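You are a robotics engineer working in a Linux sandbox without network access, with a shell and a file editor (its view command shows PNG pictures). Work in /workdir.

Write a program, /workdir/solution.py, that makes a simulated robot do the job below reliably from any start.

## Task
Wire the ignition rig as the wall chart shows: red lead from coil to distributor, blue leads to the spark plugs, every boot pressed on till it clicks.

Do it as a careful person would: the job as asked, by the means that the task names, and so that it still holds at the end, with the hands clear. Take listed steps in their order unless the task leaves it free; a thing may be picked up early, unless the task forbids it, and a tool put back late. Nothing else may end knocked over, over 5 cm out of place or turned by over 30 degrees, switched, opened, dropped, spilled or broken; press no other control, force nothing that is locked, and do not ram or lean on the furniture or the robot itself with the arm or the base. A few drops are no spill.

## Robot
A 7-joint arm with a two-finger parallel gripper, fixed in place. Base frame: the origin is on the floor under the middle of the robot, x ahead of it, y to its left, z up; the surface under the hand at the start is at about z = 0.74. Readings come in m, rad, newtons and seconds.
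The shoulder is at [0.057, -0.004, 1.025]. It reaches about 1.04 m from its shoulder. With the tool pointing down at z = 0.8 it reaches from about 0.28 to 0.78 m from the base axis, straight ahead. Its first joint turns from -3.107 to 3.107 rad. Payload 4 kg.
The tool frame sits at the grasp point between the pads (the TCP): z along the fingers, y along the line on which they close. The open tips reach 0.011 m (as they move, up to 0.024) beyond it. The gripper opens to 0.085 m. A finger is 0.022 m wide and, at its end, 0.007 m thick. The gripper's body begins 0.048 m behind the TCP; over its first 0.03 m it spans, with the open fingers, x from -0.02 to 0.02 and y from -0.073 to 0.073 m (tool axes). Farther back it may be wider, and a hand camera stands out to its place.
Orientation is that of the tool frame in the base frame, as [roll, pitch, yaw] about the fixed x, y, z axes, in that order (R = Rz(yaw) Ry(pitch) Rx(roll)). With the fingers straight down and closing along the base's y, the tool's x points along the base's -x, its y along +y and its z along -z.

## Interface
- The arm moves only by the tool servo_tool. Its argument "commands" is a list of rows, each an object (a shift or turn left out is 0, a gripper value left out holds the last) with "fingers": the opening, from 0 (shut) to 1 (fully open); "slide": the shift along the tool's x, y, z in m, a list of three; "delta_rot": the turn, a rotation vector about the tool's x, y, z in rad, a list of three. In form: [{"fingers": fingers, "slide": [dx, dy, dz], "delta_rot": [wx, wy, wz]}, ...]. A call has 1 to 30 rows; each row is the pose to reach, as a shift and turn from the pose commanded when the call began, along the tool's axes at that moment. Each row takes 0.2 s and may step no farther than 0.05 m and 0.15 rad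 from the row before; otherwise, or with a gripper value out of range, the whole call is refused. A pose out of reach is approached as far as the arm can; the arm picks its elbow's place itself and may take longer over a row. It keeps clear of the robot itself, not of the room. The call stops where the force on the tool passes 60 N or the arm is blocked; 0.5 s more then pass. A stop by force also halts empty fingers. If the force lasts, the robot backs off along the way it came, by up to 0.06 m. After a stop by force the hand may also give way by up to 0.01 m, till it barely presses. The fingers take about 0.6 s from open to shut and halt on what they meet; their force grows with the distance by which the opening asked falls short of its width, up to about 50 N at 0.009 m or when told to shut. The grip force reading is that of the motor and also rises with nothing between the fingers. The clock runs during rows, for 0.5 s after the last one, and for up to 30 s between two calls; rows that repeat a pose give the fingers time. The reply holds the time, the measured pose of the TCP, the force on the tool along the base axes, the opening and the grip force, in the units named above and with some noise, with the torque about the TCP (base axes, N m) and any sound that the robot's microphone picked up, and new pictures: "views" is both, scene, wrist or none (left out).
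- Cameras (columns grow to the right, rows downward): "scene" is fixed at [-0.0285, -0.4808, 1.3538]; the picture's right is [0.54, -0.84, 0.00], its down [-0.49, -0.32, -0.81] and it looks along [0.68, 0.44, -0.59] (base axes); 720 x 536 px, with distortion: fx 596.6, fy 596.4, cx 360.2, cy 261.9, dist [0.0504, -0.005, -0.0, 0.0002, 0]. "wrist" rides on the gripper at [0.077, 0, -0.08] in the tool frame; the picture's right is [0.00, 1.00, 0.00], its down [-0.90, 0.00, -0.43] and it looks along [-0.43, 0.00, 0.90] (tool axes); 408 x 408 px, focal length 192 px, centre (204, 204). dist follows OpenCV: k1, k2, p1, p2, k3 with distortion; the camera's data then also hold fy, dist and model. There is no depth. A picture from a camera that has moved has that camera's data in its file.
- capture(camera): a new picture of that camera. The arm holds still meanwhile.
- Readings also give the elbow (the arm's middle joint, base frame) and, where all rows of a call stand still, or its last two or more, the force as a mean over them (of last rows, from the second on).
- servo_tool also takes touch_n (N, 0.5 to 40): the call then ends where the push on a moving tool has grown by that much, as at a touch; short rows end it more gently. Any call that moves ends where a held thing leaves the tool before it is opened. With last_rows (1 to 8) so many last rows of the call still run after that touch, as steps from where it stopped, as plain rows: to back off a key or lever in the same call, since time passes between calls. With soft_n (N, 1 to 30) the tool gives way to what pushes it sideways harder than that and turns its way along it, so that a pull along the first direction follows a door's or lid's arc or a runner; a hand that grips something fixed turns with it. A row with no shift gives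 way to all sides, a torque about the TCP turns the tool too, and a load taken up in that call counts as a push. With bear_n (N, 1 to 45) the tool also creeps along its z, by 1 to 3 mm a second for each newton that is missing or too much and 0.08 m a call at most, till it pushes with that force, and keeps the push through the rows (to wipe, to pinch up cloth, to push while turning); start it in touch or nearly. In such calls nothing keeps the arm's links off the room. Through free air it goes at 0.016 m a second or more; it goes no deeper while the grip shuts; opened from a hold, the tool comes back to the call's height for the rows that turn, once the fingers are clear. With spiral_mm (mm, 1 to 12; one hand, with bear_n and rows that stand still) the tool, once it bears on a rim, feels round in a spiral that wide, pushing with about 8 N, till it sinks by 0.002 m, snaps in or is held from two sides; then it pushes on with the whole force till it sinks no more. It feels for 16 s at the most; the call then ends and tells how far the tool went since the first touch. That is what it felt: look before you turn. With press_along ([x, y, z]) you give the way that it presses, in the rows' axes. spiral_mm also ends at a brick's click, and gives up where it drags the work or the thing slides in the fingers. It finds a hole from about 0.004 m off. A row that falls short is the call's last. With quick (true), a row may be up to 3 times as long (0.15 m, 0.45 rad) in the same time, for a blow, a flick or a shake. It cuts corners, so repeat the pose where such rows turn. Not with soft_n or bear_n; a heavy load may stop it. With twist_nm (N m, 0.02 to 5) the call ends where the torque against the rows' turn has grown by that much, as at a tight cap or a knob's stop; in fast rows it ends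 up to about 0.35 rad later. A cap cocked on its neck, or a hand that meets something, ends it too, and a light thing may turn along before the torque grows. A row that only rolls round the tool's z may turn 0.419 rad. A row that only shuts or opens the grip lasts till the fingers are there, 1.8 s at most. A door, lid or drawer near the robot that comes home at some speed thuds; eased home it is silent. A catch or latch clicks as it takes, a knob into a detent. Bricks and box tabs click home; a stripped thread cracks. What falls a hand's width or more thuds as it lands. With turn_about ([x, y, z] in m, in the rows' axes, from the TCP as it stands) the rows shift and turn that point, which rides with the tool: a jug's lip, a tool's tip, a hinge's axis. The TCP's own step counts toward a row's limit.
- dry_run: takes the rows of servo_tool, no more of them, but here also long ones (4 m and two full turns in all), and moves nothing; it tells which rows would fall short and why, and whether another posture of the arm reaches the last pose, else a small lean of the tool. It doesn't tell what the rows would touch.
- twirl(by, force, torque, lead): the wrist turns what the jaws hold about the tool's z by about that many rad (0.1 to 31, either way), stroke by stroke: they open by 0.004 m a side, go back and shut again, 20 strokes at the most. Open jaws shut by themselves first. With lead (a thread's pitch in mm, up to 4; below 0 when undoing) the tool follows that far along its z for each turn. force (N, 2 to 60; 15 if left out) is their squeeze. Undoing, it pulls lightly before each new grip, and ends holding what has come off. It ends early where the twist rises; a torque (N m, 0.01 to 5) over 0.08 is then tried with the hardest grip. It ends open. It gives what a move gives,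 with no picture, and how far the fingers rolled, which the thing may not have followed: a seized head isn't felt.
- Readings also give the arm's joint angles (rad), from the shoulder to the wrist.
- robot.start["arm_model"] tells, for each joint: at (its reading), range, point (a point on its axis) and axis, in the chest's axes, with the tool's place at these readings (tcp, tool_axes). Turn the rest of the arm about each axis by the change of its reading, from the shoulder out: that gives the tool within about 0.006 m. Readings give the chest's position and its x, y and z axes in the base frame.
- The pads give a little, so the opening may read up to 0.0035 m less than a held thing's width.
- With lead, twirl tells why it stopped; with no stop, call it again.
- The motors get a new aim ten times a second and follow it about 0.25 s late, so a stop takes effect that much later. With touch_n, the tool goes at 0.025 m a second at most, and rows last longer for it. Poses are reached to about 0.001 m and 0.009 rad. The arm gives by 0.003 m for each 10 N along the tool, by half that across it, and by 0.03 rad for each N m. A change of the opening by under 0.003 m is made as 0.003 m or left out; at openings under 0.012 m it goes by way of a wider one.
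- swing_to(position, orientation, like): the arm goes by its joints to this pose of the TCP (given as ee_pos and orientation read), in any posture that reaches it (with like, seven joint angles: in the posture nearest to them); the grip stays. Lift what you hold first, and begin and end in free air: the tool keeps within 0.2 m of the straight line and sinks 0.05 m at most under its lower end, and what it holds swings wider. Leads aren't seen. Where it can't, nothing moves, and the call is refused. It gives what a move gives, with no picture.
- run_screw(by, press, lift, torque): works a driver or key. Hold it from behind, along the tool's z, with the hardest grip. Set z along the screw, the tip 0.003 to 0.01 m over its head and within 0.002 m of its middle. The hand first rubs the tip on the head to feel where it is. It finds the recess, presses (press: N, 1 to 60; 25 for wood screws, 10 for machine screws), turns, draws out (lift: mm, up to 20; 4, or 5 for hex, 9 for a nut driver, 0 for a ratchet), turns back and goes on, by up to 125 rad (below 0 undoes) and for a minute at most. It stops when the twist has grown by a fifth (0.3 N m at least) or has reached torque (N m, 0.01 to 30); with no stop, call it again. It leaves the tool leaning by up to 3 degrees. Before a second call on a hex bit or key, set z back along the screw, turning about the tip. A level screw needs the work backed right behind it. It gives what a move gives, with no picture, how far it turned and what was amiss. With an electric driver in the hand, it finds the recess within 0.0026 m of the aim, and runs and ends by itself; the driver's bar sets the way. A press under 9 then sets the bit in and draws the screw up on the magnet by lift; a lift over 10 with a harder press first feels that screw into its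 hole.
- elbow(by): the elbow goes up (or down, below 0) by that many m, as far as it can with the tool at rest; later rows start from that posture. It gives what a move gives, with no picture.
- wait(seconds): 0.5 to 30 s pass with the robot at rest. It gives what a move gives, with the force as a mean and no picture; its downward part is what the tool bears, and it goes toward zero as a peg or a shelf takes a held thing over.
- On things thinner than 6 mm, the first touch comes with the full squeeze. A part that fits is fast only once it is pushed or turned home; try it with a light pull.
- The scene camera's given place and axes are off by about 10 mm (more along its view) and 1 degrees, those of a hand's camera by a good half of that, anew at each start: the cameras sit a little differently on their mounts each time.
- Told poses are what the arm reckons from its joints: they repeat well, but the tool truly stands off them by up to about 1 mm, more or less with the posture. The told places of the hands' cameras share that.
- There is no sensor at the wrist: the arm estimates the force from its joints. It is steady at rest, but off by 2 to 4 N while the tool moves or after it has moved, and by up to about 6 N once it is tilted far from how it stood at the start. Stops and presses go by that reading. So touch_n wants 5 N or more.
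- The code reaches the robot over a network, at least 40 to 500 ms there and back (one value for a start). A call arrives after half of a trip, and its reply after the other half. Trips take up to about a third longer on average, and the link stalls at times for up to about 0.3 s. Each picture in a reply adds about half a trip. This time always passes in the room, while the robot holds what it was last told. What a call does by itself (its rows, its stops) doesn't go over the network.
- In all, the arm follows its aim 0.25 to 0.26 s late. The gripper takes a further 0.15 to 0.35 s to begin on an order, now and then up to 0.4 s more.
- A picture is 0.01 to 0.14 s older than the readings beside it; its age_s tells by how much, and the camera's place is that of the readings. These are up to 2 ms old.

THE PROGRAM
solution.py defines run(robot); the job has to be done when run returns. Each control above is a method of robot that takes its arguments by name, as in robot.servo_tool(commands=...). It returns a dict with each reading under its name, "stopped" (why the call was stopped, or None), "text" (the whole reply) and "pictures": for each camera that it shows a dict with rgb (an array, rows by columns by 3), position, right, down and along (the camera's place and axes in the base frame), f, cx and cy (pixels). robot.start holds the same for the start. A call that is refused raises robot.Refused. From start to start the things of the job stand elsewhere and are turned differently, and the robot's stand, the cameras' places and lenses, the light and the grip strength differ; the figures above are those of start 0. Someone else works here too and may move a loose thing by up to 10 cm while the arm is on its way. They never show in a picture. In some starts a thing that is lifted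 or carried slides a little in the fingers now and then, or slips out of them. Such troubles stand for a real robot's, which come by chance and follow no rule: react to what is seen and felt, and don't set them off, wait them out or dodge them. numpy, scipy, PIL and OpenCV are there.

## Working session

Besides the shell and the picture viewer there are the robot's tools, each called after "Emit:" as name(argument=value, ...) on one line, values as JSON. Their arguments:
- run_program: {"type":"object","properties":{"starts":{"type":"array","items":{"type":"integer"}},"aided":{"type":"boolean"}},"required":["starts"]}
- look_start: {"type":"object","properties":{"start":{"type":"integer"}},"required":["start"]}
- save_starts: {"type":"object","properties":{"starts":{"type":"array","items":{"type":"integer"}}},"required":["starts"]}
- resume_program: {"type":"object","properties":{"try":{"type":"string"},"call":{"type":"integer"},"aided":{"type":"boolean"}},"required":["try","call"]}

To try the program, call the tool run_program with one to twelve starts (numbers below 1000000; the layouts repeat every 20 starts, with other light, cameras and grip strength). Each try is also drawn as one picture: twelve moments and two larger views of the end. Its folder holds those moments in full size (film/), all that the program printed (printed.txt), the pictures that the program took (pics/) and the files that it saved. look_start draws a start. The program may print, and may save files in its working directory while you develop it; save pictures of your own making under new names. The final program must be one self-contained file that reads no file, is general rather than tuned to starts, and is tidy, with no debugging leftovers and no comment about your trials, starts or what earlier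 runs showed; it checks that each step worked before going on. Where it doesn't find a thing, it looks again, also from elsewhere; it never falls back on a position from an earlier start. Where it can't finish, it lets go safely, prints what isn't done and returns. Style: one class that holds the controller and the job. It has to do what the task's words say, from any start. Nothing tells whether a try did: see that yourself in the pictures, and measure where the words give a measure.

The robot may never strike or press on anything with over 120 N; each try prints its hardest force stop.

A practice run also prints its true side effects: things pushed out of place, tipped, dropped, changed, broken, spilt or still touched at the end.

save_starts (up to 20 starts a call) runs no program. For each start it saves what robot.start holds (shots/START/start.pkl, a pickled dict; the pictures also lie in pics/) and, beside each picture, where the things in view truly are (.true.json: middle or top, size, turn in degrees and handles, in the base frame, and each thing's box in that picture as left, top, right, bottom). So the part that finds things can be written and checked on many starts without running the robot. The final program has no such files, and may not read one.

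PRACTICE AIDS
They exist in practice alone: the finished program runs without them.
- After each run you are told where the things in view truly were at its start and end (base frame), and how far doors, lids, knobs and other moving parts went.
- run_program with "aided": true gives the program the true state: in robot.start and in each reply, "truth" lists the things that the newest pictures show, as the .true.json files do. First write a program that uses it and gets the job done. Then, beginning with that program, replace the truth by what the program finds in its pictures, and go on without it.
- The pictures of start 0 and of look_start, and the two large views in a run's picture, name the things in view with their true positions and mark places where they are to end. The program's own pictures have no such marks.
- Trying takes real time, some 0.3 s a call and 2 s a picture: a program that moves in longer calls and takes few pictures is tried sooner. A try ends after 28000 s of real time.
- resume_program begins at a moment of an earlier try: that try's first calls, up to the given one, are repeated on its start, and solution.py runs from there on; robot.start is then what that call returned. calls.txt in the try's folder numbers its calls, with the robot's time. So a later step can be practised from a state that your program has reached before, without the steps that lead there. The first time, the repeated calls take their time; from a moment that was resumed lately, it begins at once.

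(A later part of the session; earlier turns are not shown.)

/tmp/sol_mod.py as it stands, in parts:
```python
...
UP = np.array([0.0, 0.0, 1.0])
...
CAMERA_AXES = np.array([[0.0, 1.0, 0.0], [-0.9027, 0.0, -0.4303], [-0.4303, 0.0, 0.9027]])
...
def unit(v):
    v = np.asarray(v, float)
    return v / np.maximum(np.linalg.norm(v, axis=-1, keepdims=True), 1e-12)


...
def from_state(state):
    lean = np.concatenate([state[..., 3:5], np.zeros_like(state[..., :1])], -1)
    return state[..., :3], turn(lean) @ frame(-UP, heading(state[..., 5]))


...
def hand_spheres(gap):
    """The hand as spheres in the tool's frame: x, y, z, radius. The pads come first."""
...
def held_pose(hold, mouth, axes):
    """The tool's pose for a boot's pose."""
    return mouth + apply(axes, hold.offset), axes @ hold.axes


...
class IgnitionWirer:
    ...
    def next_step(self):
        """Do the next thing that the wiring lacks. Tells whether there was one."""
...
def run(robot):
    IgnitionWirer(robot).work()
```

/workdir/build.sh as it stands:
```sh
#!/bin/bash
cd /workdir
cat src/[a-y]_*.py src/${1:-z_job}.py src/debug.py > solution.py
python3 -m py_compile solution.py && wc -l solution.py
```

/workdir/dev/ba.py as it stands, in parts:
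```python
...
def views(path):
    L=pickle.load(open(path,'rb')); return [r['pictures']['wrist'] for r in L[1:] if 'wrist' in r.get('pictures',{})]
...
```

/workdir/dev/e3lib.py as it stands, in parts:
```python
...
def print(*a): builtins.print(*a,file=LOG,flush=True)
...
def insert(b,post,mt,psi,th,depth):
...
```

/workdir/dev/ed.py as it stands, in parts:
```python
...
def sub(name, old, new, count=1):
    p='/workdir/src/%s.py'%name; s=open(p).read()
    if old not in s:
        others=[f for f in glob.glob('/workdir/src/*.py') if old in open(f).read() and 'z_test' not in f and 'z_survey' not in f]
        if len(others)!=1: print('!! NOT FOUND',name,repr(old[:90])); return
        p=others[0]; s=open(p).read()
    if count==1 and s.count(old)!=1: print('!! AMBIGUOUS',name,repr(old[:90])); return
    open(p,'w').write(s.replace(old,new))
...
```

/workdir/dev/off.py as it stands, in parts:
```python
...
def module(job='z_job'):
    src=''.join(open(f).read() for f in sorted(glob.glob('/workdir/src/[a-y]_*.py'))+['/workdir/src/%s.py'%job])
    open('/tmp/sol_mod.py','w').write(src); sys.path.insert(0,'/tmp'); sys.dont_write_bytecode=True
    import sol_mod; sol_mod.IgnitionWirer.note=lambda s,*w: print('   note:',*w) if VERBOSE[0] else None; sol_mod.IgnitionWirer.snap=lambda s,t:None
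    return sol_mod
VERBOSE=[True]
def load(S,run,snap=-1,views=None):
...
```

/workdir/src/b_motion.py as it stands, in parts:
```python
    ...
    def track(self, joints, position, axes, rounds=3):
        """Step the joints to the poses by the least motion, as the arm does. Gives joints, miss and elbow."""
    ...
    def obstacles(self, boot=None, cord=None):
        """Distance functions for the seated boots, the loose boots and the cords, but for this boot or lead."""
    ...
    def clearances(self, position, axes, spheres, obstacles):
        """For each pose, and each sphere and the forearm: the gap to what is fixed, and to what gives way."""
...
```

```bash
cd /workdir && cat src/c_calib.py src/d_leads.py | tail -c +29001; cat src/z_job.py; cat dev/t_route.py
```

```text
s at hand."""
        self.cords, self.guesses = [], []

        def taken():
            return self.cloud(resample(cord.points, 0.002) for cord in self.cords)

        def accept(cord):
            if cord.boots[1].post is None:
                cord.boots[1] = self.fit_boot(cord.boots[1])
            self.cords.append(cord)

        anchors = [(colour, [self.seated_boot(post) for post in posts if post in self.seated]) for colour, *posts in WIRING]
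        for colour, ends in sorted(anchors, key=lambda anchor: -len(anchor[1])):
            if ends:
                accept(self.trace(colour, ends[0], taken(), *ends[1:]))
        seeds = self.spot_boots()
        traces = []
        while True:
            known = [boot for cord in self.cords for boot in cord.boots]
            wanted = {colour: sum(row[0] == colour for row in WIRING) - sum(cord.colour == colour for cord in self.cords)
                      for colour in CORD_LENGTH}
            traces += [Record(colour=colour, boots=[boot], score=1.0 + boot.quality, made=-1) for colour, boot in seeds]
            seeds = []
            traces = [cord for cord in traces
                      if wanted[cord.colour] and not any(self.overlap(cord.boots[0], boot) for boot in known)]
            cord = max(traces, key=lambda cord: cord.score, default=None)
            if cord is None or cord.score < 0.1:
                break
            if cord.made < 0 or cord.made < len(self.cords) and (taken()(cord.points) < 0.004).sum() > 1:
                vars(cord).update(vars(self.trace(cord.colour, cord.boots[0], taken())), made=len(self.cords))
                cord.score -= max(0.0, 0.6 - cord.boots[0].quality)
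            else:
                accept(cord)
        self.boots = known + [cord.boots[0] for cord in traces]
        self.note("leads", [(c.colour, round(c.score, 2), [(b.post or round(b.quality, 2)) for b in c.boots]) for c in self.cords], len(self.boots))

    # ------------------------------------------------------------------ the job

    def survey(self):
        """Look the bench over until all five leads are seen well, and check the boots that have been pressed on."""
        bench = grid(np.arange(-0.45, 0.5, 0.1), np.arange(-0.06, 0.33, 0.09), [0.75])
        for attempt in range(4):
            if attempt % 2 == 0:
                points = [resample(cord.points, 0.07) for cord in self.cords] + [POSTS[post][None] for post in self.seated]
                points += [resample(line, 0.03 * len(self.guesses)) for line in self.guesses]
                points += [bench] * (len(self.cords) + bool(self.guesses) < len(WIRING))
                self.views = []
                self.look(np.vstack(points), 6, ranges=(0.26, 0.45), margin=0.05, gap=FULL_GAP)
            else:
                self.look(np.vstack(weak), 2, ranges=(0.18, 0.35), margin=0.04)
            if not self.bench_measured:
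                self.measure_bench()
            self.seated = [post for colour, *posts in WIRING for post in posts
                           if post in self.seated and self.still_seated(colour, post)]
            self.find_leads()
            weak = [cord.points[::6] for cord in self.unfinished() if cord.score < (0.4 if cord.boots[0].post else 0.55)]
            weak += [boot.mouth[None] for cord in self.unfinished() for boot in cord.boots if boot.quality < 0.25]
            weak += [bench] * (len(self.cords) < len(WIRING))
            self.snap("survey")
            if not weak:
                break
        self.popped = False

    def fill(self, post, leads):
        """Put a boot of one of these leads on the post, or move a lead so that this gets easier."""
        def plan(cord, boot):
            grip = self.plan_pressing(cord, boot, post)
            grip.weight = self.tangle(cord, boot).weight
            return grip

        def made_room(best):
            if best.excess + best.weight < 1.3 + 0.7 * self.detours:
                return False
            move = self.plan_move(plans)
            worth_it = move.gain > (0.3 * self.detours if best.risk < 7 + self.detours else -np.inf)
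            if worth_it:
                self.relocate(move)
            return worth_it

        plans = [plan(cord, boot) for cord in leads for boot in self.ends_to_take(cord)]
        if not plans:
            raise Trouble("a lead was not found")
        best = min(plans, key=lambda grip: grip.risk + grip.weight + 2 * max(0.0, 0.6 - grip.end.quality))
        self.note("choice", best.end.mouth, [(round(p.excess, 1), round(p.weight, 1)) for p in plans])
        if made_room(best):
            return
        self.inspect(best.end)
        expected = best.risk
        vars(best).update(vars(plan(best.cord, best.end)))
        if best.risk > expected + 1 and made_room(best):
            return
        if not np.isfinite(best.risk):
            raise Trouble("a boot cannot be taken")
        self.connect(best, post)

    def next_step(self):
        """Do the next thing that the wiring lacks. Tells whether there was one."""
        for colour, *posts in WIRING:
            empty = [post for post in posts if post not in self.seated]
            if empty:
                begun = None if len(empty) == 2 else PARTNER[empty[0]]
                self.fill(empty[0], [cord for cord in self.unfinished() if cord.colour == colour and cord.boots[0].post == begun])
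                return True
        return False

    def find_rig(self):
        """Look for the rig, from several places if need be. Tells whether it was found."""
        for attempt in range(5):
            try:
                self.locate_rig(attempt)
            except Trouble:
                self.note("TROUBLE rig")
                continue
            return True
        return False

    def recover(self):
        """Lay down whatever the fingers hold and free the hand."""
        with suppress(Trouble):
            self.put_back()
        with suppress(Trouble):
            self.let_go()

    def work(self):
        if not self.find_rig():
            print("Not done: the rig was not found, so no lead is wired.")
            return
        setbacks, most, reason = 0, 0, "the steps ran out"
        for _ in range(50):
            try:
                self.survey()
                if not self.next_step():
                    break
            except Trouble as trouble:
                self.note("TROUBLE", trouble)
                self.snap("trouble")
                setbacks, reason = setbacks + 1, trouble
                self.recover()
            if len(self.seated) > most:
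                setbacks, most = 0, len(self.seated)
            if setbacks > 7:
                break
        with suppress(Trouble):
            self.go_to_rest()
        empty = [post for post in POSTS if post not in self.seated]
        print(f"Not done ({reason}): no boot is on {', '.join(empty)}." if empty else "Done: all ten boots have clicked on.")


def run(robot):
    IgnitionWirer(robot).work()
# t_route.py: play inspect + approach offline at recorded surveys; report the least cord clearance of the routes
import sys,re; sys.path.insert(0,'/workdir/dev')
from off import *
S=module(); VERBOSE[0]=False; res=[]; looks=[]
cases=[]
for d in sorted(glob.glob('/workdir/runs/01[67]_*/log.pkl')):
    run=d.split('/')[-2]; sn=pickle.load(open(d,'rb'))['snaps']
    for i,s in enumerate(sn[:-1]):
        if s['tag']=='survey' and sn[i+1]['tag']!='survey':
            half=[c for c in s['model'][0] if c.boots[0].post and not c.boots[1].post]
            if half and half[0].colour=='blue' and half[0].boots[1].axis[2]<-0.85: cases.append((run,i))
            elif not half and len(s['seated'])==6 and len(cases)%2: cases.append((run,i))
class Done(Exception): pass
for run,i in cases[:int(sys.argv[1])]:
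    w,_,_=load(S,run,i,views=[-1]); w.seated=list(w.seated); t=time.time(); mine=[]
    def follow(r,gap=None,**k):
        P,A=S.from_state(np.reshape(r,(-1,6))); q=w.joints[None]
        hard,soft=w.clearances(P,A,S.hand_spheres(max(gap or 0,w.gap)),w.obstacles())
        mine.append((soft.min(),min(soft[0].min(),soft[-1].min()),len(P)))
        for p,a in zip(P,A): q=w.track(q,p[None],a[None])[0]
        w.joints=q[0]; w.position,w.axes=P[-1],A[-1]; w.gap=gap or w.gap; return True
    w.follow=follow; w.raise_elbow=lambda:None; w.unwind=lambda:None; w.refit=lambda *a:None; w.made=0
    def tv():
        w.made+=1
        if w.made==3: raise Done
        eye=w.position+w.axes@S.CAMERA; w.views.append(S.Record(position=eye,axes=S.CAMERA_AXES@w.axes.T)); looks.append(w.position[2])
    w.take_view=tv
    def rel(m): raise Done
    w.relocate=rel
    try: w.next_step()
    except (Done,S.Trouble): pass
    res+=mine
    if len(sys.argv)>2: print(run,i,' '.join('%.3f/%.3f'%m[:2] for m in mine),'%.0fs'%(time.time()-t))
r=np.array(res); print(len(cases),len(r),'contact',(r[:,0]<np.minimum(r[:,1]-0.002,0.002)).sum(),'near',(r[:,0]<np.minimum(r[:,1]-0.002,0.01)).sum(),'median',np.median(r[:,0]).round(4),'cpu',round(time.process_time()))
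```

```bash
cd /workdir && cat src/e_handle.py
```

```text
    # ------------------------------------------------------------------ planning grips

    def rate_poses(self, position, axes, away, gap, obstacles, backs=(0.0, 0.3, 0.6, 1.0)):
        """The risk of having the hand at these poses with this opening and of drawing it back; inf if it cannot be."""
        position, axes, away = position.reshape(-1, 3), axes.reshape(-1, 3, 3), away.reshape(-1, 3)
        strain = np.maximum(self.posture(position, axes).strain, self.posture(position + STAND_OFF * away, axes).strain)
        risk = np.where(strain < 0, 3 * np.clip(strain + 0.25, 0, None), np.inf)
        worst = np.zeros(len(risk))
        for back in backs:
            left = np.flatnonzero(np.isfinite(risk + worst))
            if len(left):
                hard, soft = self.clearances(position[left] + back * STAND_OFF * away[left], axes[left], hand_spheres(gap), obstacles)
                pads, body = hard[:, :PADS].min(1), hard[:, PADS:].min(1)
                found = 80 * np.clip(0.015 - body, 0, None) + 50 * np.clip(0.018 - soft[:, PADS:].min(1), 0, None)
                found += 450 * np.clip(0.003 - soft[:, :PADS].min(1), 0, None)
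                worst[left] = np.maximum(worst[left], np.where((pads > 0.0012) & (body > 0.004), found, np.inf))
        return risk + worst

    def tries_at(self, boot):
        return sum(np.linalg.norm(place - boot.mouth) < 0.012 for place in self.tried)

    def rate_grips(self, boot, rolls=np.radians(np.arange(0, 360, 10)), openings=OPENINGS, lead=None):
        """For each side of a boot and each hold: the risk of taking it so, the opening, and the boot's frames.

        The closing fingers may push the given lead aside. Where the hand has been before, other grips get their turn.
        """
        ways = holds(boot.length)
        frames = frame(boot.axis, UP + [1e-3, 0, 0]) @ turn(rolls[:, None] * UP)
        position, axes = held_pose(ways, boot.mouth, frames[:, None])
        away = unit(frames[:, None, :, 0] - axes[..., 2])
        closed = self.rate_poses(position, axes, away, GRIP_GAP, self.obstacles(boot, lead), backs=(0.0,))
        risks = [self.rate_poses(position + lag(gap) * axes[..., 2], axes, away, gap, self.obstacles(boot)) for gap, _ in openings]
        risks = (np.maximum(closed, risks) + np.array(openings)[:, 1:]).reshape(len(openings), len(frames), -1)
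        return Record(risk=risks.min(0) + ways.cost + self.tries_at(boot) * self.random.uniform(1.0, 3.0, risks.shape[1:]),
                      gap=np.array(openings)[risks.argmin(0), 0], frames=frames, roll=self.posture(position, axes).roll)

    def far_end(self, cord, boot, post):
        """Where the tail of a lead's other boot will be once this one is on the post."""
        other = other_boot(cord, boot)
        tail = other.mouth - other.length * other.axis
        if other.post:
            return tail
        return np.r_[(POSTS[post] + 0.63 * CORD_LENGTH[cord.colour] * unit((tail - POSTS[post]) * [1, 1, 0]))[:2], 0.775]

    def own_arch(self, cord, boot, post, swing=0.0):
        """The shape that a lead's cord will have with this boot on the post, swung about the post by this angle."""
        seat = self.seated_boot(post)
        start = seat.mouth + seat.length * UP
        end = start + turn(swing * UP) @ (self.far_end(cord, boot, post) - start)
        return arch(start, UP, end, UP, CORD_LENGTH[cord.colour])

    def rate_pressings(self, cord, boot, post):
        """For each side of the post and each hold: the risk of pressing the boot on from there."""
        frames = frame(-UP, heading(np.radians(np.arange(0, 360, 10))))
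        position, axes = held_pose(holds(boot.length), self.seated_boot(post).mouth, frames[:, None])
        away = unit(frames[:, None, :, 0] - axes[..., 2])
        seated, loose, cords = self.obstacles(cord=cord)
        own = self.cloud([resample(self.own_arch(cord, boot, post), 0.004)])
        obstacles = (seated, loose, lambda points: np.minimum(cords(points), own(points) + 0.004))
        risk = np.maximum(self.rate_poses(position, axes, away, GRIP_GAP, obstacles, backs=(0.0,)),
                          self.rate_poses(position, axes, away, RELEASE_GAP, obstacles)).reshape(len(frames), -1)
        return Record(risk=risk, frames=frames, roll=self.posture(position, axes).roll)

    def plan_pressing(self, cord, boot, post):
        """The best way to take a boot to a post: its risk, the grip, and the sides of the post in order of merit."""
        grips, pressings = self.rate_grips(boot), self.rate_pressings(cord, boot, post)
        other = other_boot(cord, boot)
        before = azimuth(other.mouth - boot.mouth)
        swing = wrap(azimuth(self.far_end(cord, boot, post) - POSTS[post]) - before)
        twists = to_state(np.tile(boot.mouth, (len(grips.frames), 1)), grips.frames)[:, 5]
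        sides = azimuth(pressings.frames[..., 0])
        spin = swing + (sides - before - swing) % (2 * np.pi) - ((twists - before) % (2 * np.pi))[:, None]
        risk = grips.risk[:, None] + pressings.risk + ((0.2 if other.post else 0.04) * (spin - 1.7 * swing) ** 2)[..., None]
        orbit = wrap(azimuth(POSTS[post] - self.shoulder) - azimuth(boot.mouth - self.shoulder))
        risk[abs(pressings.roll - grips.roll[:, None] - spin[..., None] + orbit) > 2.6] = np.inf
        roll, _, hold = np.unravel_index(risk.argmin(), risk.shape)
        order = np.argsort(risk[roll, :, hold])
        order = order[risk[roll, order, hold] < risk.min() + 2]
        plan = self.make_grip(boot, grips, roll, hold, risk.min())
        plan.spins, plan.cord, plan.end = spin[roll, order], cord, boot
        plan.excess = plan.risk - min(pressings.risk.min(), 9.0) - 0.7
        self.note("plan", post, boot.mouth, boot.axis, "risk", round(plan.risk, 2), "grip", round(grips.risk[roll, hold], 2), "slant", np.degrees(np.arccos(plan.axes[2, 2])).round(), "side", np.sign(plan.axes[2, 0] + plan.axes[0, 0]), "depth", plan.depth, "gap", plan.gap, "e0", np.degrees(twists[roll]).round(), "e1", np.degrees(sides[order[:1]]).round(), "spin", np.degrees(plan.spins[:1]).round(), "swing", np.degrees(swing).round())
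        return plan

    @staticmethod
    def make_grip(boot, grips, roll, hold, risk):
        ways = holds(boot.length)
        return Record(risk=risk, boot=boot, side=grips.frames[roll][:, 0], gap=grips.gap[roll, hold],
                      width=GRIP_GAP if boot.length else PINCH_GAP, overhang=0.0, way=1,
                      roll=grips.roll[roll, hold], offset=ways.offset[hold], axes=ways.axes[hold], depth=ways.depth[hold])

    # ------------------------------------------------------------------ handling a boot

    def boot_pose(self, grip):
        """The pose of the boot in the hand."""
        axes = self.aim[1] @ grip.axes.T
        return self.aim[0] - axes @ grip.offset, axes

    def forget(self, cord, guesses):
        """Put guesses in the place of a lead that is being moved."""
        self.cords = [other for other in self.cords if other is not cord]
        self.boots = [other for other in self.boots if not any(other is own for own in cord.boots)]
        self.guesses = guesses

    def check_grip(self):
        if abs(self.reply["finger_gap"] - self.grip.width) > 0.0028:
            raise Trouble("the lead is not between the fingers")

    def inspect(self, boot):
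        """Place a boot exactly by pictures from close by."""
        first = len(self.views)
        self.look(self.boot_core(boot)[[0, -1]], 2, ranges=(0.13, 0.22), margin=0.025)
        boot.views = self.views[first:]
        self.refit(boot, 0.012)

    def refit(self, boot, slack):
        """Fit a boot anew with its close views, once the latest has shown that it is still there."""
        fitted = self.fit_boot(boot, boot.views)
        there = self.evidence(self.boot_core(fitted), "dark", 0.005, self.views[-1:]).mean()
        moved = np.linalg.norm(self.boot_core(fitted).mean(0) - self.boot_core(boot).mean(0))
        self.note("refit", round(fitted.quality, 2), "there", round(there, 2), "moved", round(moved * 1000, 1), "turned", np.degrees(np.arccos(min(1, fitted.axis @ boot.axis))).round(1), "doubt", round(fitted.doubt * 1000, 2))
        if there < -0.1 or moved > slack:
            raise Trouble("the boot is not where it was")
        vars(boot).update(vars(self.fit_boot(fitted, gates=(0.003, 0.002, 0.0015))))

    def take(self, grip):
        """Close the fingers on a boot or a cord, after a last look from just before it."""
        boot = grip.boot

        def pose(back, gap=grip.gap):
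            position, axes = held_pose(grip, boot.mouth, frame(boot.axis, grip.side))
            return position + lag(gap) * axes[:, 2] + back * unit(frame(boot.axis, grip.side)[:, 0] - axes[:, 2]), axes

        self.tried.append(boot.mouth)
        self.unwind()
        try:
            self.travel(*pose(STAND_OFF), gap=grip.gap, rest=2)
        except Trouble:
            self.go_to_rest()
            self.travel(*pose(STAND_OFF), gap=grip.gap, rest=2)
        self.take_view()
        if boot.length:
            boot.views = boot.views + self.views[-1:]
            self.refit(boot, 0.005)
        elif self.evidence(boot.piece, grip.cord.colour, 0.007, self.views[-1:]).mean() < -0.4:
            raise Trouble("the cord is not where it was")
        grip.back = (pose(STAND_OFF)[0] - pose(0.0)[0]) @ pose(0.0)[1]
        grip.route, self.grip = None, grip
        if not self.follow([to_state(*pose(back)) for back in (0.6 * STAND_OFF, 0.008)], speed=0.012):
            raise Trouble("the hand was stopped before the lead")
        self.follow(to_state(*pose(0.0 if boot.length else -0.001)), speed=0.004, touch_n=8)
        short = (self.position - pose(0.0)[0]) @ frame(boot.axis, grip.side)[:, 0]
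        self.note("at boot", ((self.position - pose(0.0)[0]) * 1000).round(1), self.force.round(1), self.joints.round(1))
        if short > max(grip.depth - 0.0025, 0.0025):
            raise Trouble("something is under the fingers")
        for gap in np.arange(grip.gap - 0.01, 0.03, -0.01) if lag(grip.gap) else ():
            self.follow(to_state(*pose(-0.001, gap)), gap=gap, rest=2)
        self.set_gap(0.0)
        grip.offset = (self.aim[0] - boot.mouth) @ frame(boot.axis, grip.side)
        self.note("closed", self.reply["finger_gap"], self.reply["gripper_force"], self.force.round(1))
        self.check_grip()

    def carry(self, grip, goals, lift=0.035):
        """Lift what is held and take it to the first of these states that can be reached."""
        cord, other = grip.cord, other_boot(grip.cord, grip.end)
        start = to_state(*self.boot_pose(grip)) + [0, -0.02 * (grip.boot.mouth[1] > self.wall - 0.07), lift, 0, 0, 0]
        stub = np.arange(0.009 - grip.overhang, grip.boot.length + 0.05, 0.009)
        radii = np.where(stub + grip.overhang < grip.end.length, BOOT_RADIUS, CORD_RADIUS)
        load = (-grip.way * stub[:, None] * UP - grip.offset) @ grip.axes
        spheres = np.vstack([hand_spheres(GRIP_GAP), np.c_[load, radii]])

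        def beyond_ends(values, allowed):
            return np.clip(values - np.maximum(values[:, [0, -1]].max(1, keepdims=True), allowed), 0, None).max(1)

        def strain(states):
            """The risk of winding the cord round the hand, of tugging at a seated boot, or of lifting a loose one."""
            mouths, axes = from_state(states)
            towards = (other.mouth - mouths) * [1, 1, 0]
            winding = 10 * beyond_ends(dot(unit(towards), axes[..., 0]), 0.4)
            if not other.post:
                return winding + 12 * beyond_ends(mouths[..., 2], 0.91)
            span = mouths - grip.way * (grip.boot.length + 0.04) * axes[..., 2] - (other.mouth + (other.length + 0.04) * UP)
            free = CORD_LENGTH[cord.colour] - max(grip.overhang - grip.end.length, 0) - 0.11
            return (winding + 300 * beyond_ends(np.linalg.norm(span, axis=-1), free)
                    + 60 * beyond_ends(-np.linalg.norm(towards, axis=-1), -0.11))

        for goal in goals:
            route = self.plan_route(start, goal[None], spheres, self.obstacles(cord=cord), grip, strain)
            if route is not None:
                grip.route = np.vstack([to_state(*self.aim), route])
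                arrived = self.follow(grip.route, speed=0.025, rest=1, touch_n=min(6 + 6 * self.tries_at(grip.boot), 30))
                self.raise_elbow()
                self.take_stock()
                self.check_grip()
                if not arrived:
                    raise Trouble("the lead caught on its way")
                return
        raise Trouble("no way to carry the lead")

    def put_back(self):
        """Take a lead that is still in the fingers back the way it came."""
        grip = self.grip
        if grip is not None and grip.route is not None and self.reply["finger_gap"] > 0.5 * grip.width:
            reached = self.progress(grip.route)
            if reached == 0 or self.follow(grip.route[reached:0:-1], speed=0.025, touch_n=20):
                self.follow(grip.route[0] + [0, 0, 0.002, 0, 0, 0], speed=0.004, touch_n=8)
            self.guesses = [grip.cord.points]

    def press_on(self, grip, post):
        """Feel for the post below the held boot, and push the boot on, twisting it a little, until it clicks."""
        seat, axes = self.seated_boot(post).mouth, self.boot_pose(grip)[1]
        twists = turn(np.radians([4, 4, -4, -4, 0, 0, 0])[:, None] * UP) @ axes
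        for width in (5, 10):
            self.follow(to_state(*held_pose(grip, POSTS[post] + 0.003 * UP, axes)), speed=0.008, rest=1)
            self.check_grip()
            self.take_view()
            self.clicked = False
            self.servo([{}] * 4, bear_n=15, spiral_mm=width, press_along=(-UP @ self.aim[1]).tolist())
            self.take_stock()
            mouth = self.boot_pose(grip)[0]
            self.note("felt", post, ((mouth - seat) * 1000).round(1), self.reply.get("the tool went since the first touch"), np.degrees(turn_vector(self.boot_pose(grip)[1] @ axes.T)).round(1), str(self.reply["stopped"])[17:50])
            entered = "sank" in str(self.reply["stopped"]) or mouth[2] < seat[2] + 0.007
            for push in np.arange(0.006, 0.04, 0.003) if entered else ():
                if self.clicked or not self.run_rows(*held_pose(grip, mouth - push * UP, twists)):
                    break
                if self.force[2] > 44 or (self.position - axes @ grip.offset)[2] < seat[2] - 0.007:
                    break
            self.note("pressed", post, self.clicked, ((self.position - axes @ grip.offset - seat) * 1000).round(1), self.force.round(1), self.reply["finger_gap"])
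            self.follow(to_state(self.position, self.aim[1]), speed=0.01)
            if self.clicked:
                return True
            self.check_grip()
            self.shift((POSTS[post][2] + 0.008 - self.boot_pose(grip)[0][2]) * UP, speed=0.008, rest=1)
            self.take_stock()
        return False

    def let_go(self):
        """Open the fingers and draw the hand back."""
        grip, self.grip = self.grip, None
        if grip is not None:
            self.set_gap(max(RELEASE_GAP, self.gap))
            self.take_stock()
            self.shift(self.aim[1] @ grip.back, speed=0.015, rest=1)
            self.take_stock()

    def connect(self, grip, post):
        """Take a boot and press it onto its post."""
        cord = grip.cord
        self.snap("take " + post)
        self.take(grip)
        twist = to_state(*self.boot_pose(grip))[5]
        self.carry(grip, [np.r_[POSTS[post] + 0.022 * UP, 0, 0, twist + spin] for spin in grip.spins[:8:2]])
        swing = 0.15 if any(end.post for end in cord.boots) else 0.6 if cord.colour == "blue" else 2.4
        self.forget(cord, [self.own_arch(cord, grip.boot, post, angle) for angle in np.linspace(-swing, swing, 9)])
        if not self.press_on(grip, post):
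            raise Trouble("the boot did not click")
        self.seated.append(post)
        self.detours = 0
        self.let_go()
```

```bash
cd /workdir && cat src/f_room.py; cat src/debug.py
```

```text
    # ------------------------------------------------------------------ making room

    def unfinished(self):
        return [cord for cord in self.cords if not cord.boots[1].post]

    @staticmethod
    def ends_to_take(cord):
        """The boots of an unfinished lead that can be the next to go on."""
        return cord.boots[1:] if cord.boots[0].post else [boot for boot in cord.boots if boot.length == SHORT]

    @staticmethod
    def course(cord, boot, spacing=0.01):
        """A whole lead as a line of points that begins at this boot's mouth."""
        line = resample(np.vstack([cord.boots[0].mouth, cord.points, cord.boots[1].mouth]), spacing)
        return line if boot is cord.boots[0] else line[::-1]

    def lies_over(self, cord, other):
        """Whether a lead lies on top of another."""
        upper, lower = (self.course(lead, lead.boots[0], 0.002) for lead in (cord, other))
        gaps = upper[:, None] - lower
        heights = gaps[np.linalg.norm(gaps[..., :2], axis=-1) < 0.005][:, 2]
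        heights = heights[abs(heights) < 0.03]
        return len(heights) > 0 and heights.mean() > 0.001

    def tangle(self, cord, boot, move=None):
        """How much other leads crowd a boot, and how much they weigh on its lead; after each of the moves, if given."""
        def line_of(lead, end):
            if move is None or lead is not move.cord:
                return self.course(lead, end)
            return move.lines if end is move.boot else move.lines[:, ::-1]

        line, crowding, weight = line_of(cord, boot), 0.0, 0.0
        for other in self.unfinished():
            if other is not cord:
                theirs = line_of(other, other.boots[0])
                gaps = np.hypot(*(line[..., :, None, i] - theirs[..., None, :, i] for i in (0, 1)))
                on_top = other is move.cord if move and (move.cord is cord or move.cord is other) else self.lies_over(other, cord)
                near = gaps[..., :int(100 * boot.length) + 1, :].min((-1, -2))
                crowding = crowding + (150 if on_top else 100) * np.clip(0.03 - near, 0, None) + (gaps.min(-1) < 0.03).mean(-1)
                to_end, along = np.arange(gaps.shape[-2])[::-1, None], np.arange(gaps.shape[-1])
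                overhang = np.minimum(to_end, np.minimum(along, along[::-1])).clip(2, 12) / 12
                weight = weight + 4 * on_top * ((gaps < 0.008) * overhang).max((-1, -2))
        return Record(crowding=crowding, weight=weight, line=line)

    def hindrance(self, cord, boot, move=None):
        """A quick estimate of how hard it is to take a lead by this boot; after each of the moves, if given."""
        tangle = self.tangle(cord, boot, move)
        mouth, inner, far = (tangle.line[..., i, :] * [1, 1, 0] for i in (0, 3, -1))
        wrist = mouth + 0.17 * unit(inner - mouth) - self.shoulder * [1, 1, 0]
        return (tangle.crowding + tangle.weight + 60 * np.clip(0.03 - off_board(mouth), 0, 0.03)
                + 2000 * np.clip(mouth[..., 1] - self.wall + 0.1, 0, 0.055) ** 2
                + 30 * np.clip(np.linalg.norm(wrist, axis=-1) - 0.7, 0, 0.25)
                + 15 * np.clip(0.14 - far[..., 1], 0, None) * (not cord.boots[0].post))

    def hardship(self, plans, move=None):
        """How hard the easiest of these plans is, and in part the later work; after each of the moves, if given."""
        now = reduce(np.minimum, [self.hindrance(plan.cord, plan.end, move) + plan.unexplained * (not move or move.cord is not plan.cord)
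                                  for plan in plans])
        return now + 0.2 * sum(reduce(np.minimum, [self.hindrance(cord, boot, move) for boot in self.ends_to_take(cord)])
                               for cord in self.unfinished())

    def moves(self, cord, boot):
        """The lines that a lead can be drawn into by this boot, and what speaks against each. A loose lead trails like a rod."""
        line, anchor = self.course(cord, boot), other_boot(cord, boot).post
        places = grid(np.arange(BENCH_END - 0.03, -0.4, -0.04), np.arange(self.front + 0.06, self.wall - 0.07, 0.025), [BENCH_TOP + 0.015])
        pull, length = (places - line[0]) * [1, 1, 0], 0.01 * (len(line) - 1)
        distance = np.linalg.norm(pull, axis=1)
        if anchor:
            ends = np.tile(np.r_[line[-1, :2], places[0, 2]], (len(places), 1))
            span = (np.linalg.norm(places - ends, axis=1) - boot.length) / CORD_LENGTH[cord.colour]
            possible = (span > 0.45) & (span < 0.7)
            cost = 2 + 100 * (span - 0.6) ** 2 + 4 * np.linalg.norm(places - POSTS[PARTNER[anchor]], axis=1)
        else:
            angle = wrap(azimuth(line[0] - line[-1]) - azimuth(pull))
            shares = np.array([[0.25], [0.5], [0.75], [1.0]])
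            trail = heading(azimuth(pull) + 2 * np.arctan(np.tan(angle / 2) * np.exp(-shares * distance / length)))
            track = places - (1 - shares[..., None]) * pull - length * trail
            ends, possible, cost = track[-1], abs(angle) < 1.9, 1.5 * (off_board(track) < 0.01).any(0)
        lines = np.linspace(places, ends, len(line), axis=1)
        cost = cost + 0.5 * distance + 3 * (off_board(lines[:, :8 if anchor else None]) < 0.015).any(1)
        possible &= (distance > 0.04) & (off_board(places) > 0.025) & (ends[:, 1] > self.front + 0.03) & (abs(ends[:, 0]) < BENCH_END)
        return Record(cord=cord, boot=boot, lines=lines[possible], cost=cost[possible])

    def grips_at(self, cord, boot, overhang):
        """The best ways to take a lead by this boot, or by its cord at this distance from the boot's mouth.

        A cord that rises to a seated boot could hook over the camera, which therefore has to face away from it.
        """
        if overhang:
            line, index = self.course(cord, boot, 0.004), int(overhang / 0.004)
            point, axis = line[index], unit(line[index - 3] - line[index + 3])
            if point[2] < BENCH_TOP + CORD_RADIUS + 0.003:
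                point, axis = np.r_[point[:2], BENCH_TOP + CORD_RADIUS], unit(axis * [1, 1, 0])
            rated = []
            for (skew, gap), side, way in product(SKEWS, (1, -1), (1, -1)):
                if skew or side > 0:
                    spot = Record(mouth=point, axis=turn(side * skew * frame(axis, UP)[:, 0]) @ (way * axis), length=0.0,
                                  piece=line[index - 3:index + 4], way=way)
                    rolls = np.zeros(1) if skew else np.radians(np.arange(0, 360, 20))
                    rated.append((spot, self.rate_grips(spot, rolls, [(gap, skew)], cord)))
        else:
            rated = [(boot, self.rate_grips(boot))]
        for spot, grips in rated if other_boot(cord, boot).post else ():
            grips.risk[:, holds(spot.length).axes[:, 2, 0] * (spot.way if overhang else 1) < 0] = np.inf
        found = [(grips.risk[roll, hold], spot, grips, roll, hold)
                 for spot, grips in rated for hold, roll in enumerate(grips.risk.argmin(0)) if np.isfinite(grips.risk[roll, hold])]
        chosen = [self.make_grip(spot, grips, roll, hold, risk) for risk, spot, grips, roll, hold in sorted(found, key=lambda row: row[0])[:14]]
        for grip in chosen:
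            grip.cord, grip.end, grip.overhang, grip.way = cord, boot, overhang, grip.boot.way if overhang else 1
        return chosen

    def plan_move(self, plans):
        """The grip and the place for the move of a lead that helps one of these plans most, and by how much it does."""
        for plan in plans:
            plan.unexplained = max(min(plan.excess, 7.0) + plan.weight - self.hindrance(plan.cord, plan.end), 0.0)
        before, options = self.hardship(plans), []
        for cord in self.unfinished():
            for boot in cord.boots:
                move = self.moves(cord, boot) if not boot.post else None
                if move and len(move.lines):
                    cost = move.cost + self.hardship(plans, move) - before + 0.5 * self.tangle(cord, boot).weight
                    best = np.argsort(cost)[:40]
                    options += [(cost[best] + (0.5 + 4 * overhang if overhang else 0.0), move.lines[best], cord, boot, overhang)
                                for overhang in np.r_[0.0, boot.length + np.array([0.015, 0.04, 0.07, 0.1, 0.14])]]
        best = Record(gain=-np.inf)
        for cost, lines, cord, boot, overhang in sorted(options, key=lambda option: option[0][0]):
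            if -cost[0] - 0.25 < best.gain:
                break
            ways = unit(lines[:, 0] - lines[:, -1])
            places, obstacles = lines[:, 0] - overhang * ways, self.obstacles(cord=cord)
            for grip in self.grips_at(cord, boot, overhang):
                frames = frame(ways * grip.way, UP)
                position, axes = held_pose(grip, places, frames)
                risk = self.rate_poses(position, axes, unit(UP - axes[..., 2]), RELEASE_GAP, obstacles)
                risk[abs(self.posture(position, axes).roll - grip.roll) > 2.6] = np.inf
                gain = -(cost + 0.5 * (grip.risk + risk) + 0.1 * grip.risk ** 2)
                if gain.max() > best.gain:
                    i = gain.argmax()
                    best = Record(gain=gain[i], grip=grip, place=places[i], frame=frames[i], line=lines[i], way=ways[i])
        g = getattr(best, "grip", None); g and self.note("move?", "gain", round(best.gain, 2), "before", round(before, 2), g.cord.colour, g.end.mouth, "overhang", g.overhang, "risk", round(g.risk, 2), "gap", g.gap, "slant", np.degrees(np.arccos(g.axes[2, 2])).round(), "depth", g.depth, "to", best.line[0, :2], best.line[-1, :2])
        return best

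    def relocate(self, move):
        """Take a lead, draw it to its new place and lay it down."""
        grip = move.grip
        self.detours += 1
        self.note("relocate")
        if not grip.overhang:
            self.inspect(grip.boot)
        self.snap("move")
        self.take(grip)
        goal = to_state(move.place + 0.06 * UP - 0.015 * move.way, move.frame)
        twist = to_state(*self.boot_pose(grip))[5]
        goal[5] = twist + wrap(goal[5] - twist)
        self.carry(grip, [goal], lift=0.06)
        self.follow(to_state(*held_pose(grip, move.place, move.frame)), speed=0.01)
        other, tail = other_boot(grip.cord, grip.end), move.line[int(100 * grip.end.length)]
        rising = arch(other.mouth + other.length * UP, UP, tail, -move.way, CORD_LENGTH[grip.cord.colour])
        self.forget(grip.cord, [move.line, rising] if other.post else [move.line])
        self.let_go()


# ---- development hooks ----
import pickle as _pk, time as _tm, traceback as _tb
np.set_printoptions(suppress=True, precision=4, linewidth=220, legacy="1.25")
_LOG = open('log.txt', 'w'); _SNAP = []; _PICS = []
def _note(self, *w): print('[%d t=%.0f cpu=%.0f]' % (self._n, self.reply['time_s'], _tm.process_time()), *w, file=_LOG, flush=True)
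IgnitionWirer.note = _note; IgnitionWirer._n = 0
class _Spy:
    def __init__(s, r): s.r = r; s.start = r.start; s.Refused = r.Refused; s.w = None; s.calls = []
    def __getattr__(s, name):
        def f(**k):
            IgnitionWirer._n += 1
            rep = getattr(s.r, name)(**k)
            for c, p in rep.get('pictures', {}).items(): p['call'] = IgnitionWirer._n; _PICS.append((c, {a: b for a, b in p.items() if a != 'rgb'}))
            s.calls.append((name, {a: b for a, b in k.items() if a != 'commands'}, len(k.get('commands', [])), {a: b for a, b in rep.items() if a not in ('pictures', 'text')}))
            odd = {a: b for a, b in rep.items() if a == 'heard' or 'reach' in a or (a == 'stopped' and b and 'sank' not in b)}
            if odd and name != 'elbow' and list(odd) != ['heard']: s.w.note('   !', name, odd, rep.get('contact_force'))
            return rep
        return f
def _NOVIEW(self): return {id(b.views): [] for c in self.cords for b in c.boots if hasattr(b, 'views')} | {id(b.views): [] for b in self.boots if hasattr(b, 'views')}
def _snap(self, tag):
    import copy
    _SNAP.append(dict(tag=tag, call=self._n, views=[v.picture.get('call', 0) for v in self.views], place=self.place.copy(), mount=self.mount.copy(), front=self.front, wall=self.wall,
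        seated=list(self.seated), more=dict(gains=getattr(self,'gains',None), guesses=list(self.guesses), tried=list(self.tried), detours=self.detours), model=copy.deepcopy((self.cords, self.boots), _NOVIEW(self)), gap=self.gap, reply={a: b for a, b in self.reply.items() if a != 'pictures'}))
IgnitionWirer.snap = _snap
def run(robot):
    spy = _Spy(robot); w = spy.w = IgnitionWirer(spy)
    try: w.work()
    except Exception: w.note(_tb.format_exc()); print('CRASH')
    finally:
        w.snap('end')
        _pk.dump(dict(start=robot.start, snaps=_SNAP, pics=_PICS, calls=spy.calls), open('log.pkl', 'wb'))
def _wrap(name):
    f = getattr(IgnitionWirer, name)
    def g(self, *a, **k):
        try: return f(self, *a, **k)
        finally:
            if _SCENE: self.robot.capture(camera='scene'); self.note('scene after', name)
    setattr(IgnitionWirer, name, g)
_SCENE = True
for _name in ('take', 'carry', 'press_on', 'let_go'): _wrap(_name)
```

```bash
cd /workdir && cp -r src src_017 && cat dev/ed.py && python3 - <<'EOF'
import sys; sys.path.insert(0,'dev')
from ed import sub
sub('b_motion','''        for spread in (1.0, 0.6, 0.4, 0.0):
''','''        ends = ways[1::4, ::3]
        backs = unit(self.random.uniform(0, 3, (len(ends), 2, 1)) * UP - held_pose(hold, *from_state(ends))[1][..., 2])
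        ways[1::4, 1:3] = ends + np.pad(self.random.uniform(0.03, 0.25, (len(ends), 2, 1)) * backs, ((0, 0), (0, 0), (0, 3)))
        for spread, bearable in ((1.0, 0.05), (0.6, 0.05), (0.4, 0.05), (1.0, 0.6), (0.6, 0.6), (0.3, 0.6), (0.0, np.inf)):
''')
sub('b_motion','''            if risk[order[0]] < 0.05 or not spread:
''','''            if risk[order[0]] < bearable:
''')
sub('b_motion','''        closeness += 400 * np.clip(np.clip(np.minimum(soft[:, :1], soft[:, -1:]), 0.006, 0.022) - soft, 0, None).max(-1)
''','''        ends = np.minimum(soft[:, :1], soft[:, -1:])
        closeness += 400 * np.clip(np.clip(ends, 0.006, 0.022) - soft, 0, None).max(-1)
        contact = 400 * np.clip(np.minimum(ends - 0.002, 0.006) - soft, 0, 0.01).max((1, 2))
''')
sub('b_motion','''closeness.mean(1) * run[:, -1] + 10 * cramp''','''closeness.mean(1) * run[:, -1] + contact + 10 * cramp''')
EOF
./build.sh && time python3 dev/t_route.py 40 v
```

```text
import glob
def sub(name, old, new, count=1):
    p='/workdir/src/%s.py'%name; s=open(p).read()
    if old not in s:
        others=[f for f in glob.glob('/workdir/src/*.py') if old in open(f).read() and 'z_test' not in f and 'z_survey' not in f]
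        if len(others)!=1: print('!! NOT FOUND',name,repr(old[:90])); return
        p=others[0]; s=open(p).read()
    if count==1 and s.count(old)!=1: print('!! AMBIGUOUS',name,repr(old[:90])); return
    open(p,'w').write(s.replace(old,new))
def method(name, meth, new):
    """replace a whole method (or top-level function) by new text"""
    import re
    p='/workdir/src/%s.py'%name; s=open(p).read()
    m=re.search(r'(    @staticmethod\n)?^( *)def %s\('%meth, s, re.M); assert m,(name,meth)
    ind=m.group(2); start=m.start(); i=s.index('\n',m.end())
    e=re.compile(r'\n\n+(?= {0,%d}\S)'%len(ind)).search(s,i)
    end=e.start() if e else len(s.rstrip('\n'))
    open(p,'w').write(s[:start]+new.strip('\n')+s[end:])
1581 solution.py
016_start20 6 0.022/0.027 0.022/0.025 0.025/0.025 2s
016_start20 12 0.027/0.038 0.038/0.038 0.023/0.051 2s
016_start23 8 0.026/0.026 0.026/0.026 0.021/0.026 2s
016_start23 14 0.022/0.042 0.032/0.032 0.032/0.032 2s
016_start26 15 0.040/0.040 0.022/0.030 0.030/0.030 2s
016_start26 18 0.026/0.026 0.017/0.026 0.023/0.026 2s
016_start26 26 0.019/0.049 0.049/0.049 0.026/0.056 2s
016_start27 15 0.020/0.027 0.027/0.027 0.022/0.022 2s
016_start27 17 0.026/0.026 0.022/0.026 0.024/0.024 2s
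016_start27 20 0.019/0.050 0.026/0.028 0.020/0.020 3s
016_start28 11 0.019/0.038 0.025/0.033 0.022/0.033 2s
016_start28 13 0.031/0.031 0.031/0.031 0.037/0.037 2s
016_start29 18 0.036/0.037 0.030/0.030 0.025/0.026 2s
016_start29 20  1s
016_start30 23 0.021/0.027 0.026/0.027 0.025/0.027 2s
016_start30 31  1s
016_start31 6 0.025/0.035 0.022/0.035 0.030/0.037 2s
016_start31 10  2s
016_start31 30 0.027/0.027 0.024/0.027 0.033/0.033 2s
016_start32 15 0.030/0.030 0.030/0.030 0.009/0.023 3s
017_start34 9 0.015/0.033 0.016/0.028 0.024/0.024 4s
017_start34 15 0.027/0.051 0.048/0.051 0.028/0.056 2s
017_start36 11 0.042/0.042 0.042/0.042 0.034/0.049 2s
017_start36 13  1s
017_start36 23 0.028/0.028 -0.031/0.028 -0.002/0.004 5s
017_start37 16 0.034/0.034 0.031/0.031 0.024/0.030 3s
017_start39 18 0.019/0.030 0.017/0.029 0.018/0.018 2s
017_start44 10 0.052/0.053 0.029/0.030 0.024/0.030 2s
017_start44 22  2s
017_start44 25 0.031/0.031 0.027/0.031 0.020/0.020 3s
017_start45 11 0.040/0.041 0.020/0.026 0.026/0.026 3s
017_start45 13 0.029/0.056 0.033/0.033 0.024/0.032 1s
017_start47 12 0.023/0.026 0.024/0.026 0.016/0.016 2s
017_start47 18 0.029/0.032 0.027/0.032 0.034/0.038 2s
017_start51 27 0.035/0.035 0.023/0.035 0.026/0.042 2s
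35 90 contact 2 near 3 median 0.0258 cpu 76
real	1m17.185s
user	1m15.527s
sys	0m0.748s
```

```bash
cd /workdir && diff src_017/b_motion.py src/b_motion.py; cat dev/off.py; cat > /tmp/t1.py <<'EOF'
import sys,re; sys.path.insert(0,'/workdir/dev')
from off import *
S=module(); VERBOSE[0]=True
class Done(Exception): pass
w,_,_=load(S,'017_start36',23,views=[-1]); w.seated=list(w.seated)
def follow(r,gap=None,**k):
    P,A=S.from_state(np.reshape(r,(-1,6))); q=w.joints[None]
    hard,soft=w.clearances(P,A,S.hand_spheres(max(gap or 0,w.gap)),w.obstacles())
    print('FOLLOW',np.reshape(r,(-1,6))[[0,-1]].round(3)); print(soft.min(1).round(3)); print(soft.argmin(1))
    for p,a in zip(P,A): q=w.track(q,p[None],a[None])[0]
    w.joints=q[0]; w.position,w.axes=P[-1],A[-1]; w.gap=gap or w.gap; return True
w.follow=follow; w.raise_elbow=lambda:None; w.unwind=lambda:None; w.refit=lambda *a:None; w.made=0
def tv():
    w.made+=1
    if w.made==3: raise Done
    eye=w.position+w.axes@S.CAMERA; w.views.append(S.Record(position=eye,axes=S.CAMERA_AXES@w.axes.T))
w.take_view=tv
try: w.next_step()
except Done: pass
for c in w.cords: print(c.colour,[b.post or b.mouth.round(3) for b in c.boots], c.points[:,2].max().round(3))
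EOF
python3 /tmp/t1.py
```

```text
192c192,195
<         for spread in (1.0, 0.6, 0.4, 0.0):
---
>         ends = ways[1::4, ::3]
>         backs = unit(self.random.uniform(0, 3, (len(ends), 2, 1)) * UP - held_pose(hold, *from_state(ends))[1][..., 2])
>         ways[1::4, 1:3] = ends + np.pad(self.random.uniform(0.03, 0.25, (len(ends), 2, 1)) * backs, ((0, 0), (0, 0), (0, 3)))
>         for spread, bearable in ((1.0, 0.05), (0.6, 0.05), (0.4, 0.05), (1.0, 0.6), (0.6, 0.6), (0.3, 0.6), (0.0, np.inf)):
197c200
<             if risk[order[0]] < 0.05 or not spread:
---
>             if risk[order[0]] < bearable:
219c222,224
<         closeness += 400 * np.clip(np.clip(np.minimum(soft[:, :1], soft[:, -1:]), 0.006, 0.022) - soft, 0, None).max(-1)
---
>         ends = np.minimum(soft[:, :1], soft[:, -1:])
>         closeness += 400 * np.clip(np.clip(ends, 0.006, 0.022) - soft, 0, None).max(-1)
>         contact = 400 * np.clip(np.minimum(ends - 0.002, 0.006) - soft, 0, 0.01).max((1, 2))
231c236
<         return states, effort, closeness.mean(1) * run[:, -1] + 10 * cramp + (fault > 0) * (100 + 1000 * fault)
---
>         return states, effort, closeness.mean(1) * run[:, -1] + contact + 10 * cramp + (fault > 0) * (100 + 1000 * fault)
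# offline helpers: rebuild the controller's state from a run's log
import numpy as _n; _n.set_printoptions(legacy="1.25")
import sys,pickle,glob,json,numpy as np,cv2,importlib,types,time
np.set_printoptions(suppress=True,precision=4,linewidth=200)
def module(job='z_job'):
    src=''.join(open(f).read() for f in sorted(glob.glob('/workdir/src/[a-y]_*.py'))+['/workdir/src/%s.py'%job])
    open('/tmp/sol_mod.py','w').write(src); sys.path.insert(0,'/tmp'); sys.dont_write_bytecode=True
    import sol_mod; sol_mod.IgnitionWirer.note=lambda s,*w: print('   note:',*w) if VERBOSE[0] else None; sol_mod.IgnitionWirer.snap=lambda s,t:None
    return sol_mod
VERBOSE=[True]
def load(S,run,snap=-1,views=None):
    L=pickle.load(open('/workdir/runs/%s/log.pkl'%run,'rb')); sn=L['snaps'][snap]
    r=types.SimpleNamespace(start=L['start'],Refused=RuntimeError); w=S.IgnitionWirer(r)
    w.reply=sn['reply']; w.mount=sn['mount']; w.set_frame(sn['place']); w.front,w.wall=sn['front'],sn['wall']; w.seated=sn['seated']; w.gap=sn['gap']
    w.cords,w.boots=sn['model']
    for k,v in sn.get('more',{}).items(): setattr(w,k,v)
    fs=sorted(glob.glob('/workdir/runs/%s/pics/*.png'%run),key=lambda f:(int(f.split('/')[-1].split('_')[0]),f))[-len(L['pics']):]
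    pics={p['call']:p for c,p in L['pics'] if c=='wrist'}
    for f,(c,p) in zip(fs,L['pics']):
        p['file']=f
        if c=='wrist' and p['call'] in (views or sn['views']): p['rgb']=cv2.imread(f)[...,::-1].copy()
    w.views=[w.make_view(pics[c]) for c in (views or sn['views']) if c in pics]
    return w,L,pics
def truth(w,layout):
    out={}
    for c in ('scene','wrist'):
        for f in glob.glob('/workdir/shots/%d/pics/*%s*.true.json'%(layout,c)):
            for t in json.load(open(f))['things']: out[json.dumps(t['centre'])+t['name']]=t
    return list(out.values())
def overlay(S,w,v,sc=2,crop=None,extra=()):
    im=cv2.resize(v.picture['rgb'],None,fx=sc,fy=sc,interpolation=cv2.INTER_CUBIC).copy()
    cols=[(255,255,0),(0,255,0),(0,255,255),(255,0,255),(255,255,255),(255,128,0)]
    P=lambda X:np.int32(np.round((S.project(v,X)[0]*sc+(sc-1)/2)*16))
    def boot(b,c):
        ring=S.RING@S.frame(b.axis,[0.3,0.5,0.8]).T
        X=np.vstack([b.mouth-s*b.axis+r*ring for s,r in ((0,0.0095),(b.length-0.006,0.0095),(b.length,0.0055))])
        if S.project(v,X)[1].min()>0.02: cv2.polylines(im,[cv2.convexHull(P(X))],True,c,1,cv2.LINE_AA,4)
    for b in list(w.boots)+list(extra): boot(b,(255,0,0))
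    for k,c in enumerate(w.cords):
        ok=S.project(v,c.points)[1]>0.02
        cv2.polylines(im,[P(c.points[ok])],False,cols[k%6],1,cv2.LINE_AA,4)
        for b in c.boots: boot(b,cols[k%6])
    cv2.putText(im,str(v.picture.get('call')),(3,14),0,0.5,(255,255,0),1)
    return im if crop is None else im[crop[1]*sc:crop[3]*sc,crop[0]*sc:crop[2]*sc]
def mont(ims,cols,out='/tmp/m.png'):
    h=max(i.shape[0] for i in ims); wd=max(i.shape[1] for i in ims); M=np.zeros((h*((len(ims)+cols-1)//cols),wd*cols,3),np.uint8)
    for k,i in enumerate(ims): M[k//cols*h:k//cols*h+i.shape[0],k%cols*wd:k%cols*wd+i.shape[1]]=i
    cv2.imwrite(out,M[...,::-1])

def snap_at(run,call):
    L=pickle.load(open('/workdir/runs/%s/log.pkl'%run,'rb'))
    return min(range(len(L['snaps'])),key=lambda i:abs(L['snaps'][i]['call']-call))
   note: plan plug 4 [-0.1187  0.1853  0.7416] [ 0.0743 -0.207  -0.9755] risk 1.61 grip 1.36 slant 34.0 side 1.0 depth 0.011 gap 0.036 e0 -100.0 e1 [60.] spin [-200.] swing -120.0
   note: choice [-0.1187  0.1853  0.7416] [(0.9, 0.0)]
   note:    route 1.78 0.0 1.0 [ 0.9  0.5  0.5  1.7  0.6  1.1 -1.8] [ 0.3  1.2  0.6  0.5 -0.2  1.3 -2.2] top 1.05
FOLLOW [[-0.095 -0.131  1.008  0.68  -0.197  1.376]
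 [-0.231  0.128  0.837  0.367 -0.131  0.231]]
[0.056 0.056 0.056 0.056 0.056 0.056 0.056 0.056 0.056 0.056 0.055 0.055 0.056 0.056 0.056 0.056 0.056 0.056 0.054 0.051 0.048 0.046 0.043 0.041 0.039 0.037 0.035 0.034 0.033 0.032 0.033 0.033 0.034
 0.035 0.037 0.039 0.041 0.043 0.046 0.049 0.052 0.056 0.056 0.056 0.056 0.056 0.05  0.045 0.04  0.037 0.034 0.032 0.03  0.029 0.03  0.03  0.031 0.032 0.032 0.028]
[43 43 43 43 43 43 43 43 43 43 13 13 43 43 43 43 43 43  1  1  1  1  1  1  1  1  1  1  1  1  1  1  1  1  1  1  1  1  1  1  1 43 43 43 43 43 25 25 27 27 27 29 29 29 29 29 29 29 38 38]
   note:    route 1.57 5.95 0.0 [ 0.3  1.2  0.6  0.5 -0.2  1.3 -2.2] [-0.5  0.9 -0.2  1.4 -0.3  0.8 -0.1] top 0.89
FOLLOW [[-0.231  0.128  0.837  0.367 -0.131  0.231]
 [-0.061  0.113  0.803 -0.027  0.439  1.606]]
[ 0.028  0.034  0.036  0.032  0.028  0.025  0.023  0.023  0.024  0.026  0.03   0.033  0.037  0.037  0.037  0.038  0.039  0.04   0.039  0.024  0.006 -0.01  -0.025 -0.031 -0.022 -0.006  0.006  0.02
  0.034  0.042  0.039  0.036  0.033]
[38 38 29 35 35 35 35 35 35 35 35 35 38 38 38 38 38 38 39 39 39 39 39 39 39 39 34 34 34 34 34 34 34]
   note: plan plug 4 [-0.1187  0.1853  0.7416] [ 0.0743 -0.207  -0.9755] risk 1.61 grip 1.36 slant 34.0 side 1.0 depth 0.011 gap 0.036 e0 -100.0 e1 [60.] spin [-200.] swing -120.0
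   note:    route 2.4 4.83 0.0 [-0.5  0.9 -0.2  1.4 -0.3  0.8 -0.1] [-0.1  1.1 -0.3  1.   0.8  1.1  1.8] top 1.03
FOLLOW [[-0.061  0.113  0.803 -0.027  0.439  1.606]
 [-0.133  0.144  0.812  0.379 -0.168 -1.713]]
[ 0.033  0.036  0.035  0.024  0.016  0.014  0.012  0.015  0.014  0.017  0.025  0.03   0.025  0.022  0.026  0.027  0.027  0.028  0.03   0.032  0.033  0.034  0.035  0.037  0.039  0.035  0.032  0.029
  0.026  0.024  0.022  0.02   0.019  0.019  0.02   0.022  0.025  0.028  0.031  0.033  0.036  0.039  0.044  0.049  0.054  0.056  0.056  0.046  0.032  0.018  0.011  0.008  0.002  0.006  0.004  0.01
  0.002 -0.002  0.003  0.004]
[34 34 28 28 28 28 34 34 34 34 34 22  0  0  0  0  0  0  0  0 22 22 22 22 12 12 12 12  6  6  0  0  0  0  0  0  0  0  0  0  0  0  0  0  0 43 43  0  0  0  0 22 22 28 28 35 37 37 37 38]
red ['coil', 'centre tower'] 0.974
blue ['tower 1', 'plug 1'] 1.029
blue ['tower 2', 'plug 2'] 1.028
blue ['tower 3', 'plug 3'] 0.993
blue ['tower 4', array([-0.119,  0.185,  0.742])] 0.978
```

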